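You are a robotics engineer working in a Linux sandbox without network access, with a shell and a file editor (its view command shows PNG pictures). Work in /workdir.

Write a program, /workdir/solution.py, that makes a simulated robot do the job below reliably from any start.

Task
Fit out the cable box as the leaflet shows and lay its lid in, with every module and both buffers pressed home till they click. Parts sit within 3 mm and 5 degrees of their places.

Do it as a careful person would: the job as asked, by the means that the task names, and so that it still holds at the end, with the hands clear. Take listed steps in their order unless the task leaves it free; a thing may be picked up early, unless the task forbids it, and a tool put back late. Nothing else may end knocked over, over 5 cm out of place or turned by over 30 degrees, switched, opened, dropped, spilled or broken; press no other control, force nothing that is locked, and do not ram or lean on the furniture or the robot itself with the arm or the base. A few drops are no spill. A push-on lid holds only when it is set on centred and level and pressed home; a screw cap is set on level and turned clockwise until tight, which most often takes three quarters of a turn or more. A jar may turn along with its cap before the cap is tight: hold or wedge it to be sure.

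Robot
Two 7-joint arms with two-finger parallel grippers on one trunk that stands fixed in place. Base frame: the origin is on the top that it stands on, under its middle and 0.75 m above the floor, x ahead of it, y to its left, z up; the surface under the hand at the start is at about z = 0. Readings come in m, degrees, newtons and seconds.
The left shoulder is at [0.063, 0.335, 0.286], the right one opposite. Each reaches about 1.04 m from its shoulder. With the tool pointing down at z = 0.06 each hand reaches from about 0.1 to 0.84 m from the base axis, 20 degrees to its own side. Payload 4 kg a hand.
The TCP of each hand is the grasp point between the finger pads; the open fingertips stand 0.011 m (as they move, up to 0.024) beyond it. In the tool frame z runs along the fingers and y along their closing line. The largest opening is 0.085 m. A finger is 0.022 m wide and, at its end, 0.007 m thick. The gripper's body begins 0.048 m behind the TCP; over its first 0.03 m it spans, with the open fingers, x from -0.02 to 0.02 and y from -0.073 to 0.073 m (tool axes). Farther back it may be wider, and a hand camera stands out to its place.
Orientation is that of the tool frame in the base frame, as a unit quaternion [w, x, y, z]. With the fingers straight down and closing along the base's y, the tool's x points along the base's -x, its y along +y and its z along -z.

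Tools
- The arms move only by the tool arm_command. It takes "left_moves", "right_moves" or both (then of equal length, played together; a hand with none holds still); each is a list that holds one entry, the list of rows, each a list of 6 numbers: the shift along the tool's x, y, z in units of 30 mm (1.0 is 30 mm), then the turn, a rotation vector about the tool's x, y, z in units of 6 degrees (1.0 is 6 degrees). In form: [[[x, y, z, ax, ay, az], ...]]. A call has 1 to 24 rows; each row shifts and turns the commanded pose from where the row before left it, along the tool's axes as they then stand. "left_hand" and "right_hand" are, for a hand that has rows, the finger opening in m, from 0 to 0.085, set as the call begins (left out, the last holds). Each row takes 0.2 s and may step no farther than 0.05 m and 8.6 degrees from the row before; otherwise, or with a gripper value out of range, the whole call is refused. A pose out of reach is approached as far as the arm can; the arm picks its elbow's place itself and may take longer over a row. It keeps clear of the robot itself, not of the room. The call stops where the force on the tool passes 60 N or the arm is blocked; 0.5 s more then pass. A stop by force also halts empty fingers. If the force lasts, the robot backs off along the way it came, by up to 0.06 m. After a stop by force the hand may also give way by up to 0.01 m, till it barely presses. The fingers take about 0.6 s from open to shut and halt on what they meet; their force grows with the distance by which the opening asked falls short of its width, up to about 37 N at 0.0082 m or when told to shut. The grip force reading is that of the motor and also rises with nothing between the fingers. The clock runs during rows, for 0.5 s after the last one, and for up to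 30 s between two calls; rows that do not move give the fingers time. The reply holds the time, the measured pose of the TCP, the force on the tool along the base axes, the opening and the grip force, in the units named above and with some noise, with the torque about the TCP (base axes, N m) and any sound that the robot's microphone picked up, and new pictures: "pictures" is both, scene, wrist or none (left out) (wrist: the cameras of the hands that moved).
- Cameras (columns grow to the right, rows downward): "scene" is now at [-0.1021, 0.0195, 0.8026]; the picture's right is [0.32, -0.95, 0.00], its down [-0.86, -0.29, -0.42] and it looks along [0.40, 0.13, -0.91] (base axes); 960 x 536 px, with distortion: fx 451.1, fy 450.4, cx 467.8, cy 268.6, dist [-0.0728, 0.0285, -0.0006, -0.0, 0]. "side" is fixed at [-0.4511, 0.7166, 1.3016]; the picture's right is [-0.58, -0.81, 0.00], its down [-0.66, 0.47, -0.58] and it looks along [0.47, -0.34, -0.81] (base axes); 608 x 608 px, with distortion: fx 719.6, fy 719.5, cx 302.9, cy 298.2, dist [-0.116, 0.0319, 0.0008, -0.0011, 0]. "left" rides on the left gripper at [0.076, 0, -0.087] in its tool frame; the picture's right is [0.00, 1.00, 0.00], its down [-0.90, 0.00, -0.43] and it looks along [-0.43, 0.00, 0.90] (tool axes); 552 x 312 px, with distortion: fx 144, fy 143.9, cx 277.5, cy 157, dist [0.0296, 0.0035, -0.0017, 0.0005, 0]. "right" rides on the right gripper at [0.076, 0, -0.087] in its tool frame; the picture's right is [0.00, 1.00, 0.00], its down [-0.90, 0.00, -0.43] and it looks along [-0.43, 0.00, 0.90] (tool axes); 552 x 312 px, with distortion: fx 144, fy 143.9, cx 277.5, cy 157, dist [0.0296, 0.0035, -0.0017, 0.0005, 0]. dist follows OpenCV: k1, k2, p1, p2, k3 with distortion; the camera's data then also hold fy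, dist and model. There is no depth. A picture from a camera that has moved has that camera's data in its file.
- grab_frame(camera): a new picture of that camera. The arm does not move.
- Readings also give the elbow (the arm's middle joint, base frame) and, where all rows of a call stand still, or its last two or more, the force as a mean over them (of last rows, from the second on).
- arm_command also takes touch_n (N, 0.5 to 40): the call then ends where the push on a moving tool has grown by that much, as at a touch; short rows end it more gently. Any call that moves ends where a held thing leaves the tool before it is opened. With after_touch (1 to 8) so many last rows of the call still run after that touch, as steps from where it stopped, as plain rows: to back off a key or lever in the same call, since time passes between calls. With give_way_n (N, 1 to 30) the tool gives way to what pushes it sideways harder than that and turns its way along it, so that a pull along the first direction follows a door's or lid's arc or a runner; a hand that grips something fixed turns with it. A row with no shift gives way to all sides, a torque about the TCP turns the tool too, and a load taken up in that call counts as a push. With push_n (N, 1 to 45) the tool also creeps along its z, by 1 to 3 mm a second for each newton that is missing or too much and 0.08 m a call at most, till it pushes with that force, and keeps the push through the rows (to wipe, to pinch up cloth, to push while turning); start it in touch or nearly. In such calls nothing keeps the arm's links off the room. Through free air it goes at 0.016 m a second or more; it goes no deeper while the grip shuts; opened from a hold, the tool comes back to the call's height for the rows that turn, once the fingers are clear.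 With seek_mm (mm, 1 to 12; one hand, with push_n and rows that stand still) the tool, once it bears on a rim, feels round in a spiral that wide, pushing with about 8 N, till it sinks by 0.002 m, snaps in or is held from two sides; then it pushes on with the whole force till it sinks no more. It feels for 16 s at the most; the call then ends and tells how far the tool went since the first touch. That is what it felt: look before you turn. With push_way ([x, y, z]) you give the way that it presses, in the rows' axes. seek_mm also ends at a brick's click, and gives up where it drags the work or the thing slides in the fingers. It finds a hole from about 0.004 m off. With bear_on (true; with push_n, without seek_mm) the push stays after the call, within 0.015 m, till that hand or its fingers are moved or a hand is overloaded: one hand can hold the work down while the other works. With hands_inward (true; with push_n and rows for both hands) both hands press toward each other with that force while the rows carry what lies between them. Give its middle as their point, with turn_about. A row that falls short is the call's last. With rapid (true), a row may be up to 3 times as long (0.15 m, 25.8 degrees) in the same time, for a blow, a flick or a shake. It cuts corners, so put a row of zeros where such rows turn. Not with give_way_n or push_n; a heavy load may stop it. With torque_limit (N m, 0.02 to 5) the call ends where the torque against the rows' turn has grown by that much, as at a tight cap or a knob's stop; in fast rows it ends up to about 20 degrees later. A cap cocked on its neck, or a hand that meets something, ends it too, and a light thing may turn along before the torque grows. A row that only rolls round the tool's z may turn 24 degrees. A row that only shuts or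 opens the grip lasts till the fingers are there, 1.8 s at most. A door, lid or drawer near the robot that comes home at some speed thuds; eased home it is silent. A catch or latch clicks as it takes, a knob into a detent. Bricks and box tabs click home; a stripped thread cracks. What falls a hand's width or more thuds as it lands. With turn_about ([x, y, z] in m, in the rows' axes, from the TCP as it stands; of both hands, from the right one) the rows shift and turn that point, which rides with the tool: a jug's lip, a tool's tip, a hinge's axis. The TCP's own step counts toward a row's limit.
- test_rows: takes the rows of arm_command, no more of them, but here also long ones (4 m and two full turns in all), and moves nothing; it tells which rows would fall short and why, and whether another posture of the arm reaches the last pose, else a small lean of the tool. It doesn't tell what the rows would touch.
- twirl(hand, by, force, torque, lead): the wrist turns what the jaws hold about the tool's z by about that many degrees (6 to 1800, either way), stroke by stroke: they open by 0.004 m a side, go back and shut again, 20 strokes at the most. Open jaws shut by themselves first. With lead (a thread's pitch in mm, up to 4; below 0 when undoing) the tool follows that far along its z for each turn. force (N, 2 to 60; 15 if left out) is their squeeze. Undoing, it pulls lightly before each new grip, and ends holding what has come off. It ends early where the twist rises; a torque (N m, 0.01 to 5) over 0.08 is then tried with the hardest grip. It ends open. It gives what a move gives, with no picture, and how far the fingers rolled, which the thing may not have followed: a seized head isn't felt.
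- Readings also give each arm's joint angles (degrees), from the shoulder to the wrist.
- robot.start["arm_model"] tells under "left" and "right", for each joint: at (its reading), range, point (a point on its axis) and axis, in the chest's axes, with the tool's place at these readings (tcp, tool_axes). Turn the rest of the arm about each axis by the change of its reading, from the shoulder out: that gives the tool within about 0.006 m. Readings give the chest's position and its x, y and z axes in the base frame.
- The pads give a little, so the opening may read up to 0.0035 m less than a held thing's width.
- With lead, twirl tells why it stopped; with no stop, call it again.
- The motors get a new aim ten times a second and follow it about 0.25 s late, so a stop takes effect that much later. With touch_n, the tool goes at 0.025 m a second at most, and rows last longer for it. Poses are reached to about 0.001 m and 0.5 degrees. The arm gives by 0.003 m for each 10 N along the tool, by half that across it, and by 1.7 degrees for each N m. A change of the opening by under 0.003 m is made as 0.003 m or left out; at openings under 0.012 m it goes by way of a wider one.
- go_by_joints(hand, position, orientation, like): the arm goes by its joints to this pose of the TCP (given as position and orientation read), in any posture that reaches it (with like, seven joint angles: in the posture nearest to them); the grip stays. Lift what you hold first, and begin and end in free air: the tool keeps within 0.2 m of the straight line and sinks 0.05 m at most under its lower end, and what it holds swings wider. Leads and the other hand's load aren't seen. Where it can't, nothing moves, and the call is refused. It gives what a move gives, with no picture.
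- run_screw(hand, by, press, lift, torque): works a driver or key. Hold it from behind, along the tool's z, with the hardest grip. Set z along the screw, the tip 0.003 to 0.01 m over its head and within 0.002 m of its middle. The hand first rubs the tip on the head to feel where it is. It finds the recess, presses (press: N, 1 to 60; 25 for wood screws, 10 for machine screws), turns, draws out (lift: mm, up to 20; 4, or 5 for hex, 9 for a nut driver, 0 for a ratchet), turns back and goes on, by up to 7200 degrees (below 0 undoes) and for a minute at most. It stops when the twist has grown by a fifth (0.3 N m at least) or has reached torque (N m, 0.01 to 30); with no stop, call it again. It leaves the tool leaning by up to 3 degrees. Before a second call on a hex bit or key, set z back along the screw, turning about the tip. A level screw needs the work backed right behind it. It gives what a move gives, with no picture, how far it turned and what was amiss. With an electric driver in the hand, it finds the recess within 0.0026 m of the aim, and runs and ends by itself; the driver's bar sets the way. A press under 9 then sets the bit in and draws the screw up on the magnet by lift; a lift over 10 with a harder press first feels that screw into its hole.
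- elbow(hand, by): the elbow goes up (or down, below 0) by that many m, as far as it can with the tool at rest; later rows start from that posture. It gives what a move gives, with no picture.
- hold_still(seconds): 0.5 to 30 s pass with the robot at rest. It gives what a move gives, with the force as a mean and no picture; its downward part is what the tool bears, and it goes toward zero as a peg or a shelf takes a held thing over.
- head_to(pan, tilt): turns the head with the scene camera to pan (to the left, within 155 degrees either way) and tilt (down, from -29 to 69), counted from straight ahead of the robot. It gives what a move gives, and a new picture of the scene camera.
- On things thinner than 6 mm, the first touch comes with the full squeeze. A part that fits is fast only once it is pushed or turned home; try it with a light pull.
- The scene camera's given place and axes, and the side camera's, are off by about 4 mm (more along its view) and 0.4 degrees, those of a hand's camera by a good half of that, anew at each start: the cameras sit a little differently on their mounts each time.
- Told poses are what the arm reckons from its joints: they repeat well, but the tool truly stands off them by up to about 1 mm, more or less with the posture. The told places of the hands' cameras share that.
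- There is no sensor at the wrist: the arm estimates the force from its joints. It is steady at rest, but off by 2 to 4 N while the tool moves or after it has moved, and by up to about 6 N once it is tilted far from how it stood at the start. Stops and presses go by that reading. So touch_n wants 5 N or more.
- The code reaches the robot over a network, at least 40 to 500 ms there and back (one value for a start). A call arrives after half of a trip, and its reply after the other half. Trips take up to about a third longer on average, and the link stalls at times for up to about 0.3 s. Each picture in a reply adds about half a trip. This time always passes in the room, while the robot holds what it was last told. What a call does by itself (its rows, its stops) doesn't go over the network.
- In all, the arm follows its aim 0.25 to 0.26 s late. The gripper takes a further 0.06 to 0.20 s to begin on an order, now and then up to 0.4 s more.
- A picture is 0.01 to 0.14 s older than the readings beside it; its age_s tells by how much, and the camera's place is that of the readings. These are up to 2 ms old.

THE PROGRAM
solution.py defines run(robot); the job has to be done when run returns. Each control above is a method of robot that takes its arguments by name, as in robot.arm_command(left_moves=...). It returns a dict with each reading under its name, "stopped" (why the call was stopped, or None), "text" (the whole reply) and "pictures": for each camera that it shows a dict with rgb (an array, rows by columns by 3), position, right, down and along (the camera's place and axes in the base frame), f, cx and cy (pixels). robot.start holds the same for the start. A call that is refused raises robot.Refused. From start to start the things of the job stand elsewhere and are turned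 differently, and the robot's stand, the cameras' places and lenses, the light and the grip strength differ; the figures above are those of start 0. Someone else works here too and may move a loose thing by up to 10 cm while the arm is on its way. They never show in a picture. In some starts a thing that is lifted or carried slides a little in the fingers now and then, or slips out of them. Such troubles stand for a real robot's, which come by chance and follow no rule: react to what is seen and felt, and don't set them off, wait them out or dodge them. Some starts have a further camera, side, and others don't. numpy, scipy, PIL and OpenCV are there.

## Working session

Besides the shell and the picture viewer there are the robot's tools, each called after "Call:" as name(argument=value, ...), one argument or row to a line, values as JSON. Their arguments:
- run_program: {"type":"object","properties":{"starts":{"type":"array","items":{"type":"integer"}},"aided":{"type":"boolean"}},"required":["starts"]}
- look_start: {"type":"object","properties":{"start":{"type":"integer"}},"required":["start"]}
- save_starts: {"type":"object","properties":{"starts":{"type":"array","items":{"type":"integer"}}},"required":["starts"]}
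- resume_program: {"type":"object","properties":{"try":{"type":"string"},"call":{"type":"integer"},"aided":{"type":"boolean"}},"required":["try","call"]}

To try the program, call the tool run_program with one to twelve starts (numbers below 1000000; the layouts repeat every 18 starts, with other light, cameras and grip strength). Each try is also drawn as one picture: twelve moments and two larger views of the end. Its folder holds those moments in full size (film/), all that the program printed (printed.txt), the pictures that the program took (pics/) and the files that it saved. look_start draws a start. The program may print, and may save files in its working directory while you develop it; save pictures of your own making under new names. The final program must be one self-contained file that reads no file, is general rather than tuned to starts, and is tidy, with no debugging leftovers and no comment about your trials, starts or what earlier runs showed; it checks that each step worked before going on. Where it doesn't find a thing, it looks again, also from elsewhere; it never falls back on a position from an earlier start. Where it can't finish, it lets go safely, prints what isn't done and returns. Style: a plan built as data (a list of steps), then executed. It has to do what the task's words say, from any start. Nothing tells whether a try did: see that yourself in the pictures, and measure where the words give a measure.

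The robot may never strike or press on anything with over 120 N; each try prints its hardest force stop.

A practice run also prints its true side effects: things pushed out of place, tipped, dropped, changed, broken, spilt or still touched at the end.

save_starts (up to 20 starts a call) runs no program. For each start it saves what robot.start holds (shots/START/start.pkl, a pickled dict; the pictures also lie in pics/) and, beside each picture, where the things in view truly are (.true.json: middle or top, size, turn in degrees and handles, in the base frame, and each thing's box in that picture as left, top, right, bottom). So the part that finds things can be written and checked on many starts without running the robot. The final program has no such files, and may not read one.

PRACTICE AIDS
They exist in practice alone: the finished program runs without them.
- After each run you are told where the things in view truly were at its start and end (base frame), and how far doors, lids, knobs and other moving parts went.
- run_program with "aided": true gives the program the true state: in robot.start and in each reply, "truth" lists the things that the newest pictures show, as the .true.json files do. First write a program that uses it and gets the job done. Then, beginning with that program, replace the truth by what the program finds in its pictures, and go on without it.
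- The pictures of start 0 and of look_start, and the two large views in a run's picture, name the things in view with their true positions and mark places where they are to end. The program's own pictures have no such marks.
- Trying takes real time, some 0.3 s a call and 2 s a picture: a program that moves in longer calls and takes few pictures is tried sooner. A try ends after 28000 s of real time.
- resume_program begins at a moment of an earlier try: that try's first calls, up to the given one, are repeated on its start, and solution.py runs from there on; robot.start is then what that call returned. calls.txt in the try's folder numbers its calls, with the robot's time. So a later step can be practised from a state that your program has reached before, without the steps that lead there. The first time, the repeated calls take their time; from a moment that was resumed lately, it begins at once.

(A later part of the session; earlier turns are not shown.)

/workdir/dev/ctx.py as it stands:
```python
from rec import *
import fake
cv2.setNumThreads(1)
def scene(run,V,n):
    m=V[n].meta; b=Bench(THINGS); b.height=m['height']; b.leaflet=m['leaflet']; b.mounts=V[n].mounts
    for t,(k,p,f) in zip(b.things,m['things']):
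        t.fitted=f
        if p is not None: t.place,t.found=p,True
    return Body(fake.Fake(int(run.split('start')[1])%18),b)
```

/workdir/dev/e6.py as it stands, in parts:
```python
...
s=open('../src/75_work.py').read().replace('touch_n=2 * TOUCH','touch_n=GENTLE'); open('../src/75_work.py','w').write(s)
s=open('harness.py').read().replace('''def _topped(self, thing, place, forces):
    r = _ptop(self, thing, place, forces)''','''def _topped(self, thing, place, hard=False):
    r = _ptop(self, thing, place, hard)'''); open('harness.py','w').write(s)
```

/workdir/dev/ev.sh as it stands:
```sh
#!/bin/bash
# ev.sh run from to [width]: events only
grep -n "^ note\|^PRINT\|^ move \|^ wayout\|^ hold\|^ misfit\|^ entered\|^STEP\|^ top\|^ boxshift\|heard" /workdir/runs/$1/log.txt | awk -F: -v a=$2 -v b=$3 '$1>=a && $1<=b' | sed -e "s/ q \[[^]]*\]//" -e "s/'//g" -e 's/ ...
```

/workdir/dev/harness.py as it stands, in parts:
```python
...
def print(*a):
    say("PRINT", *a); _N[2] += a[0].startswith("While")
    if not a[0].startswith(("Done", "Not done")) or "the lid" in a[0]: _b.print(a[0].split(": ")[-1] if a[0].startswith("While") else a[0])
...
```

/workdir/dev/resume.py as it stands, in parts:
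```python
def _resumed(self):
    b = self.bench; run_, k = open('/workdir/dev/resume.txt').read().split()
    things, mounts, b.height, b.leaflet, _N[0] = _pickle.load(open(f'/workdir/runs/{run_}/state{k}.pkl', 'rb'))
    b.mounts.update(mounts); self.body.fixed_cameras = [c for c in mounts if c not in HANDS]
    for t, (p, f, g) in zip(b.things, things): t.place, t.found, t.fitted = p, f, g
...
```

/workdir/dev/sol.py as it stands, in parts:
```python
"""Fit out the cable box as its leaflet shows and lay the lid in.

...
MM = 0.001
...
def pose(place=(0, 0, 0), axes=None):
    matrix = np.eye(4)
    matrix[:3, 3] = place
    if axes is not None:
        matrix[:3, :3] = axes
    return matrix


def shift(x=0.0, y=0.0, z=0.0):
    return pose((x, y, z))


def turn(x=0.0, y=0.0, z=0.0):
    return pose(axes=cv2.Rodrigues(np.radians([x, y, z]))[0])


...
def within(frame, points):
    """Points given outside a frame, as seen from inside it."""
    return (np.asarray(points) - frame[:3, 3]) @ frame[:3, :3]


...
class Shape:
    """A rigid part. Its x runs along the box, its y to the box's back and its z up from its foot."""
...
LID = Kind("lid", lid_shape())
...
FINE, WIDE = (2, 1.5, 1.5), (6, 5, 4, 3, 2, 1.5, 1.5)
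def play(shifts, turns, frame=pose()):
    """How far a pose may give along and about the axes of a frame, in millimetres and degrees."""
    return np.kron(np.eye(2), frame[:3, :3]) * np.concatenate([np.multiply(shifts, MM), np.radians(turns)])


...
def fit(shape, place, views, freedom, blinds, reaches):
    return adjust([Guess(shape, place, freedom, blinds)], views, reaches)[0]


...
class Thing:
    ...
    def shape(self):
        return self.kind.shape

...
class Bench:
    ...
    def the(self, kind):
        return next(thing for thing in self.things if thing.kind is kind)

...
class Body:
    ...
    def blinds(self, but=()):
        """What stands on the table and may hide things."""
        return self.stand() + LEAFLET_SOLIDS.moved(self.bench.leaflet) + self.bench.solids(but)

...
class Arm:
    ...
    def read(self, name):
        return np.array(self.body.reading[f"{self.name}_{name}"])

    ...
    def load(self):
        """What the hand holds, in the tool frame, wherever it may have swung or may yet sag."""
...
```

```bash
cd /workdir && dev/ev.sh 051_start158 1023 1400 110 | grep -v "note frame\|move" | head -40; sed -n 924,930p runs/051_start158/log.txt | grep view; cd dev; cat show.py | head -30
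```

```text
1033: entered True [ 0.8 -8.5  2.1]
1037: misfit lid aside 8.5 high 2.1 askew 2.8
1044: note lid (171.8 126.7 61.9 80.1 0.7) sup 0.81 n303 score 0.62 ok
1046: misfit lid aside 11.1 high 2.2 askew 2.8
1053: note lid (171.9 126.7 61.9 80.1 0.7) sup 0.79 n145 ok
1068: note lid (164.7 135.9 129.4 -97.3 0.5) sup 0.78 n307 ok
1069: hold [ 1.  -0.3  0. ] [ 0.2  0.4 -0.1]
1078: note lid (164.4 135.9 69.6 -97.3 0.1) sup 0.73 n285 ok
1079: hold [ 0.8 -0.4 -0. ] [ 0.2  0.5 -0.1]
1089: entered True [ 1.2 -1.1  2. ]
1093: misfit lid aside 1.6 high 2.0 askew 2.3
1100: note lid (165.9 132.9 63.7 80.6 3.0) sup 0.82 n304 score 0.66 ok
1102: misfit lid aside 5.0 high 3.9 askew 3.4
1109: note lid (166.1 132.9 63.7 80.4 3.0) sup 0.83 n143 ok
1124: note lid (162.4 136.0 129.7 -97.8 1.5) sup 0.76 n306 ok
1125: hold [0.1 0.  0.4] [-0.7 -0.9  0.1]
1134: note lid (162.4 136.5 70.0 -97.9 0.9) sup 0.69 n281 ok
1135: hold [0.8 0.  0.2] [-0.3 -1.1  0.2]
1150: entered False [-0.6 -0.1 16.5]
1157: note lid (162.5 134.4 75.6 -97.7 0.7) sup 0.67 n283 ok
1158: hold [ 0.3 -0.1  0. ] [-0.2 -0.3  0.1]
1167: note lid (159.3 136.2 70.1 -97.6 1.1) sup 0.70 n280 ok
1168: hold [-0.8 -0.1  0.1] [ 0.5 -1.   0.2]
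1183: entered False [-0.3 -0.3 16.2]
1190: note lid (160.0 136.4 75.5 -97.3 1.4) sup 0.70 n279 ok
1191: hold [-1.5 -0.   0.2] [ 1.   0.1 -0.1]
1200: note lid (155.0 138.5 70.1 -99.0 0.0) sup 0.73 n278 ok
1201: hold [-1.4 -0.3  0.1] [0.9 0.1 0. ]
1214: entered True [ 0.7 -2.8  1.8]
1218: misfit lid aside 2.9 high 1.8 askew 2.2
1225: note lid (155.8 129.4 61.9 78.8 0.9) sup 0.79 n309 score 0.61 ok
1227: misfit lid aside 9.3 high 2.1 askew 2.0
1228:PRINT  no hand can get at the seat of the lid.
1235: note lid (157.0 136.0 61.9 78.8 0.9) sup 0.81 n312 score 0.62 ok
1237: misfit lid aside 4.2 high 2.1 askew 2.0
1247: top frame -0.1
1257: top lid 1.5
1264: note lid (156.9 135.8 62.0 78.9 1.0) sup 0.83 n304 score 0.65 ok
1266: misfit lid aside 4.0 high 2.2 askew 2.0
1276: top frame -0.1
   view 120 right
   view 121 right
# show.py run kindname v1,v2.. [r z] [overlay 0/1] ; several groups separated by '/'
from rec import *
import sys
ims=[]
for g in ' '.join(sys.argv[2:]).split('/'):
    a=g.split(); ns=[int(x) for x in a[2].split(',')]; V=load(a[0],upto=max(ns)+1); r,z=(int(a[3]),int(a[4])) if len(a)>3 else (25,6)
    name,_,k=a[1].partition(':'); name=name.replace('_',' ')
    for n in ns:
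        v=V[n]; ts=[p for kk,p,f in v.meta['things'] if kk==name]
        if name=='all': ims.append(draw(v,[(KINDS[kk].shape,p) for kk,p,f in v.meta['things']] if len(a)>5 else [],z)); continue
        p=ts[int(k or 0)] if name[0].isalpha() else pose(np.array(eval(name))/1000)
        sh=KINDS[name].shape if name[0].isalpha() else None
        ims.append(draw(v,[(sh,p)] if len(a)>5 else [],z,carry(p,sh.middle) if sh else p[:3,3],r))
vis.sheet(ims,int(sys.argv[1]),'a.png')
```

```bash
cd /workdir/dev && python show.py 1 051_start158 all 120,121 25 2; sed -n 163,172p ../src/25_shapes.py; sed -n 105,135p ../src/25_shapes.py
```

```text
def lid_shape():
    solids = block(159, 50.5, (0, 3)) + block(35, 3, (3, 18))
    grasps = pinches((0, 0, 12), ALONG_Y, 6.5, [(7, 0), (3.5, 0), (1, 0), (-1, 0)], range(-45, 46, 15))
    return Shape(solids, rims(solids), grasps, [UPRIGHT], 2, pokes((0, 0, 18)))


def module_shape(span):
    """A module, which is pressed with the fingers so far apart."""
    solids = block(20.3, 18.3, (0, 17)) + block(22.3, 22.3, (17, 33))
    grasps = (pinches((0, 0, 27), ALONG_Y, 45, [(7, 0), (3, 0)]) + pinches((0, 0, 27), ALONG_X, 45, [(7, 0), (3, 0)])
    """A rigid part. Its x runs along the box, its y to the box's back and its z up from its foot."""

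    def __init__(self, solids, edges, grasps=(), rests=(), symmetry=1, presses=()):
        self.solids, self.edges, self.presses = solids, np.array(edges, float), presses
        self.corners = solids.corners()
        self.middle = (self.corners.min(0) + self.corners.max(0)) / 2
        self.radius = np.linalg.norm(self.corners - self.middle, axis=1).max()
        self.likes = [turn(z=360 * index / symmetry) for index in range(symmetry)]
        self.rests = [self.laid(rest) for rest in rests]
        lying = np.reshape([rest @ like for rest in self.rests for like in self.likes], (-1, 4, 4))
        self.grasps = [grasp for grasp in grasps if hand_solids(grasp.width).bottoms(lying @ grasp.tool).max() > 0]

    def laid(self, attitude):
        """The pose in which the part, turned like this, lies on a table with its middle over the origin."""
        x, y, _ = attitude[:3, :3] @ self.middle
        return pose((-x, -y, -(self.edges[:, 0] @ attitude[2, :3]).min()), attitude[:3, :3])

    def showing(self, eye, edges):
        """Which of the edge samples show from an eye that is given in the part's frame."""
        grazing = np.abs((unit(edges[:, 0] - eye) * edges[:, 2]).sum(1)) < np.sin(np.pi / 24)
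        return grazing & ~self.solids.hide(eye, edges[:, 0])

    @cached_property
    def sketch(self):
        """A few edge samples, directions all round, and which samples show from each direction."""
        edges = self.edges[np.random.default_rng(0).permutation(len(self.edges))[:180]]
        sights = unit(np.array([way for way in itertools.product(range(-4, 5), repeat=3) if 4 in np.abs(way)]))
        return edges, sights, np.array([self.showing(self.middle + sight * (0.2 + self.radius), edges)
                                        for sight in sights])
```

View /workdir/dev/a.png

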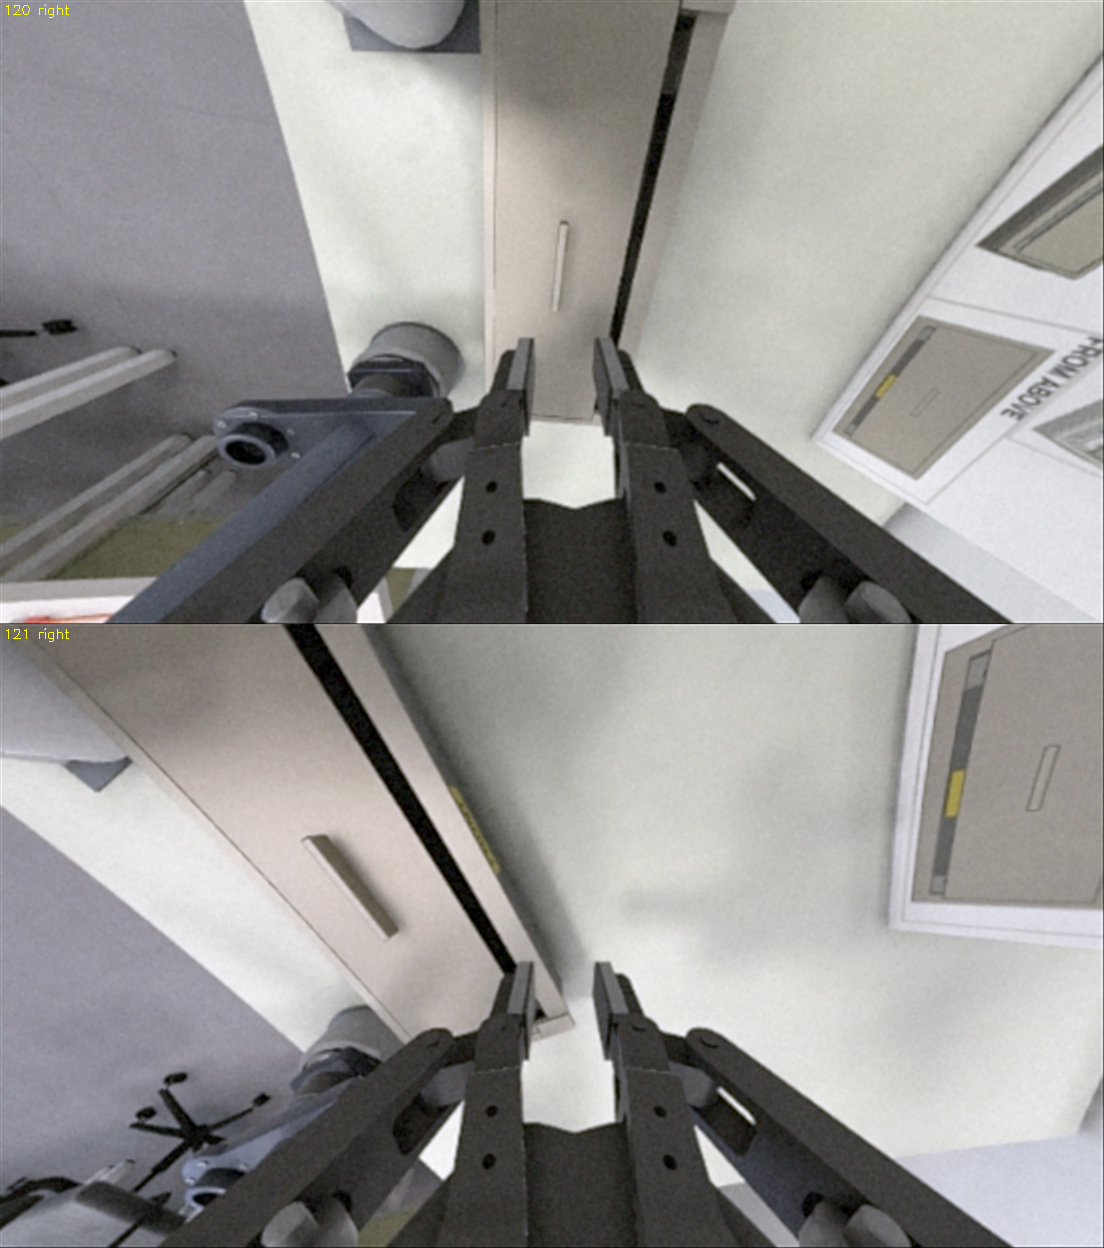

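```bash
cd /workdir/dev; cat > t_lid.py <<'E'
import sys,glob,os,time
from ctx import *
e=LID.shape.edges; H=Shape(LID.shape.solids,e[(np.abs(e[:,0,:2])<0.036).all(1)])
def profile(place,views,blinds):
    gs=[fit(H,place@shift(x*MM,0,0),views,play((1,0.5,0.5),(0,0,0),place),blinds,FINE) for x in range(-44,45,2)]
    xs=np.array([within(place,g.place[:3,3])[0]*1e3 for g in gs]); s=np.array([g.support for g in gs]); i=s.argmax()
    return '%+.1f(%.2f/%.2f)'%(xs[i],s[i],s[np.abs(xs-xs[i])>4].max())
for d in sorted(glob.glob('/workdir/runs/'+sys.argv[1])):
    run=os.path.basename(d); L=open(d+'/log.txt').read().split('\n'); on=False; vs=[]; todo=[]
    for l in L:
        if l.startswith('STEP'): on='lay the lid' in l; vs=[]
        if l.startswith('   view'): vs.append(int(l.split()[1]))
        if on and l.startswith(' note lid') and vs:
            if len(vs)<4 and l.endswith('ok'): todo.append((vs[:],l))
            vs=[]
    if not todo: continue
    V=load(run); out=[]; t0=time.time()
    for vs,l in todo:
        body=scene(run,V,vs[0]); b=body.bench; t=b.the(LID); views=[V[i] for i in vs]
        x=[float(w) for w in l.split('(')[1].split(')')[0].replace('| yaw','').replace('tilt','').split()]
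        place=pose(np.array(x[:3])*MM)@turn(z=x[3])
        out.append(('H' if V[vs[0]].meta['holds'] else 'T' if x[2]<20 else 'S')+profile(place,views,body.blinds([t])))
    print(run[:3]+run[9:],' '.join(out),'%.1fs'%((time.time()-t0)/len(todo)),flush=True)
E
OMP_NUM_THREADS=1 python t_lid.py '051_*' & OMP_NUM_THREADS=1 python t_lid.py '049_*' ; wait
```

```text
051149 T+0.1(0.83/0.72) T-0.0(0.84/0.77) H-0.0(0.62/0.56) H-1.7(0.66/0.63) S-0.2(0.71/0.59) S+0.0(0.72/0.58) 0.4s
049118 T+1.0(0.85/0.75) T+0.2(0.90/0.82) H+0.2(0.70/0.62) H-0.0(0.74/0.59) S+0.2(0.76/0.66) S-0.1(0.78/0.67) 0.4s
049119 T+0.1(0.84/0.72) T+0.0(0.79/0.73) H-2.3(0.65/0.56) H-0.1(0.53/0.46) S+3.9(0.68/0.61) S+0.0(0.71/0.63) 0.3s
051156 T+0.3(0.81/0.69) T+0.1(0.67/0.62) H-0.3(0.77/0.64) H-0.2(0.73/0.69) S-0.5(0.60/0.53) S-5.7(0.87/0.83) H+1.4(0.71/0.68) H+1.4(0.82/0.67) S+1.5(0.83/0.74) S+1.4(0.83/0.75) 0.4s
049122 T-1.5(0.86/0.76) T-0.2(0.95/0.84) H+0.5(0.64/0.59) H+0.2(0.85/0.72) S+1.0(0.90/0.78) S-0.0(0.90/0.76) 0.3s
049123 T-1.2(0.79/0.67) T+0.0(0.83/0.78) H-2.2(0.69/0.56) H-2.3(0.61/0.55) S+1.9(0.66/0.56) S-1.9(0.78/0.66) 0.4s
049124 T-0.2(0.58/0.50) T-0.2(0.63/0.58) T-0.2(0.88/0.73) T-2.4(0.89/0.84) H-0.6(0.75/0.63) H+0.1(0.72/0.65) H-2.1(0.71/0.63) H-0.4(0.76/0.67) S-0.3(0.76/0.60) S-2.2(0.77/0.60) 0.4s
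049125 T+0.4(0.88/0.76) T+2.3(0.82/0.77) H+0.1(0.77/0.55) H-0.0(0.77/0.60) S-2.7(0.82/0.70) S-0.8(0.81/0.69) 0.3s
049135 T+0.6(0.72/0.62) T+0.1(0.70/0.61) H+0.2(0.75/0.63) H-0.0(0.78/0.73) S+0.3(0.87/0.77) S+1.5(0.89/0.79) 0.3s
051158 T-0.3(0.76/0.62) T+0.2(0.78/0.70) H-0.4(0.77/0.69) H-0.7(0.77/0.68) S+8.7(0.79/0.66) S+10.2(0.71/0.61) H+0.2(0.80/0.68) H+5.9(0.80/0.68) S+18.9(0.87/0.73) S+20.3(0.65/0.60) H-18.9(0.84/0.78) H-17.5(0.89/0.77) S+25.2(0.92/0.77) S+26.0(0.74/0.68) H-23.3(0.91/0.83) H-23.4(0.92/0.84) S+27.6(0.79/0.64) S+29.5(0.60/0.46) H-29.5(0.91/0.82) H-26.1(0.89/0.82) H-26.6(0.88/0.85) H-30.4(0.91/0.84) H-30.2(0.91/0.83) H-28.3(0.91/0.79) S+38.7(0.91/0.78) S+31.8(0.93/0.80) S+33.3(0.93/0.76) S+35.4(0.94/0.76) S+35.2(0.92/0.77) S+35.2(0.86/0.69) S+40.1(0.84/0.67) S+41.5(0.86/0.69) S+41.6(0.87/0.69) 0.4s
049137 T-0.0(0.88/0.74) T+2.6(0.90/0.83) H-0.1(0.72/0.65) H+0.1(0.70/0.61) S+2.7(0.71/0.66) S+7.2(0.73/0.65) S+0.2(0.74/0.65) H-0.0(0.79/0.63) H-2.3(0.70/0.59) S-1.9(0.71/0.61) S-0.1(0.65/0.53) 0.4s
049138 T+0.0(0.86/0.76) T-0.1(0.88/0.81) T-1.7(0.88/0.78) T+0.2(0.95/0.84) H-0.0(0.80/0.75) H+1.6(0.72/0.58) S-2.0(0.61/0.53) S-5.7(0.85/0.80) H+0.4(0.64/0.59) H-0.2(0.62/0.60) H-0.4(0.65/0.55) H-1.9(0.62/0.52) S-0.1(0.90/0.82) S+0.3(0.90/0.80) 0.3s
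049140 T+1.6(0.88/0.76) T+0.2(0.91/0.83) H-0.0(0.76/0.64) H-0.2(0.74/0.61) S-0.2(0.73/0.59) S+5.3(0.72/0.62) 0.4s
049141 T-0.4(0.86/0.77) T-2.6(0.88/0.84) H-1.8(0.71/0.62) H-1.8(0.71/0.64) S+0.1(0.67/0.56) S-0.4(0.80/0.69) 0.4s
049143 T-0.0(0.88/0.77) T+0.4(0.82/0.79) H-1.8(0.69/0.61) H+0.0(0.68/0.55) S-1.7(0.70/0.56) S-2.1(0.70/0.59) 0.4s
```

```bash
cd /workdir && wc -l src/*.py
```

```text
   103 src/10_geometry.py
   107 src/20_solids.py
   241 src/25_shapes.py
   122 src/30_view.py
   133 src/35_fit.py
    62 src/40_chain.py
   110 src/45_planner.py
    50 src/50_leaflet.py
   105 src/52_bench.py
   240 src/55_arm.py
    84 src/60_survey.py
   295 src/62_search.py
   188 src/64_scout.py
   218 src/70_grasps.py
   360 src/75_work.py
    39 src/80_plan.py
  2457 total
```

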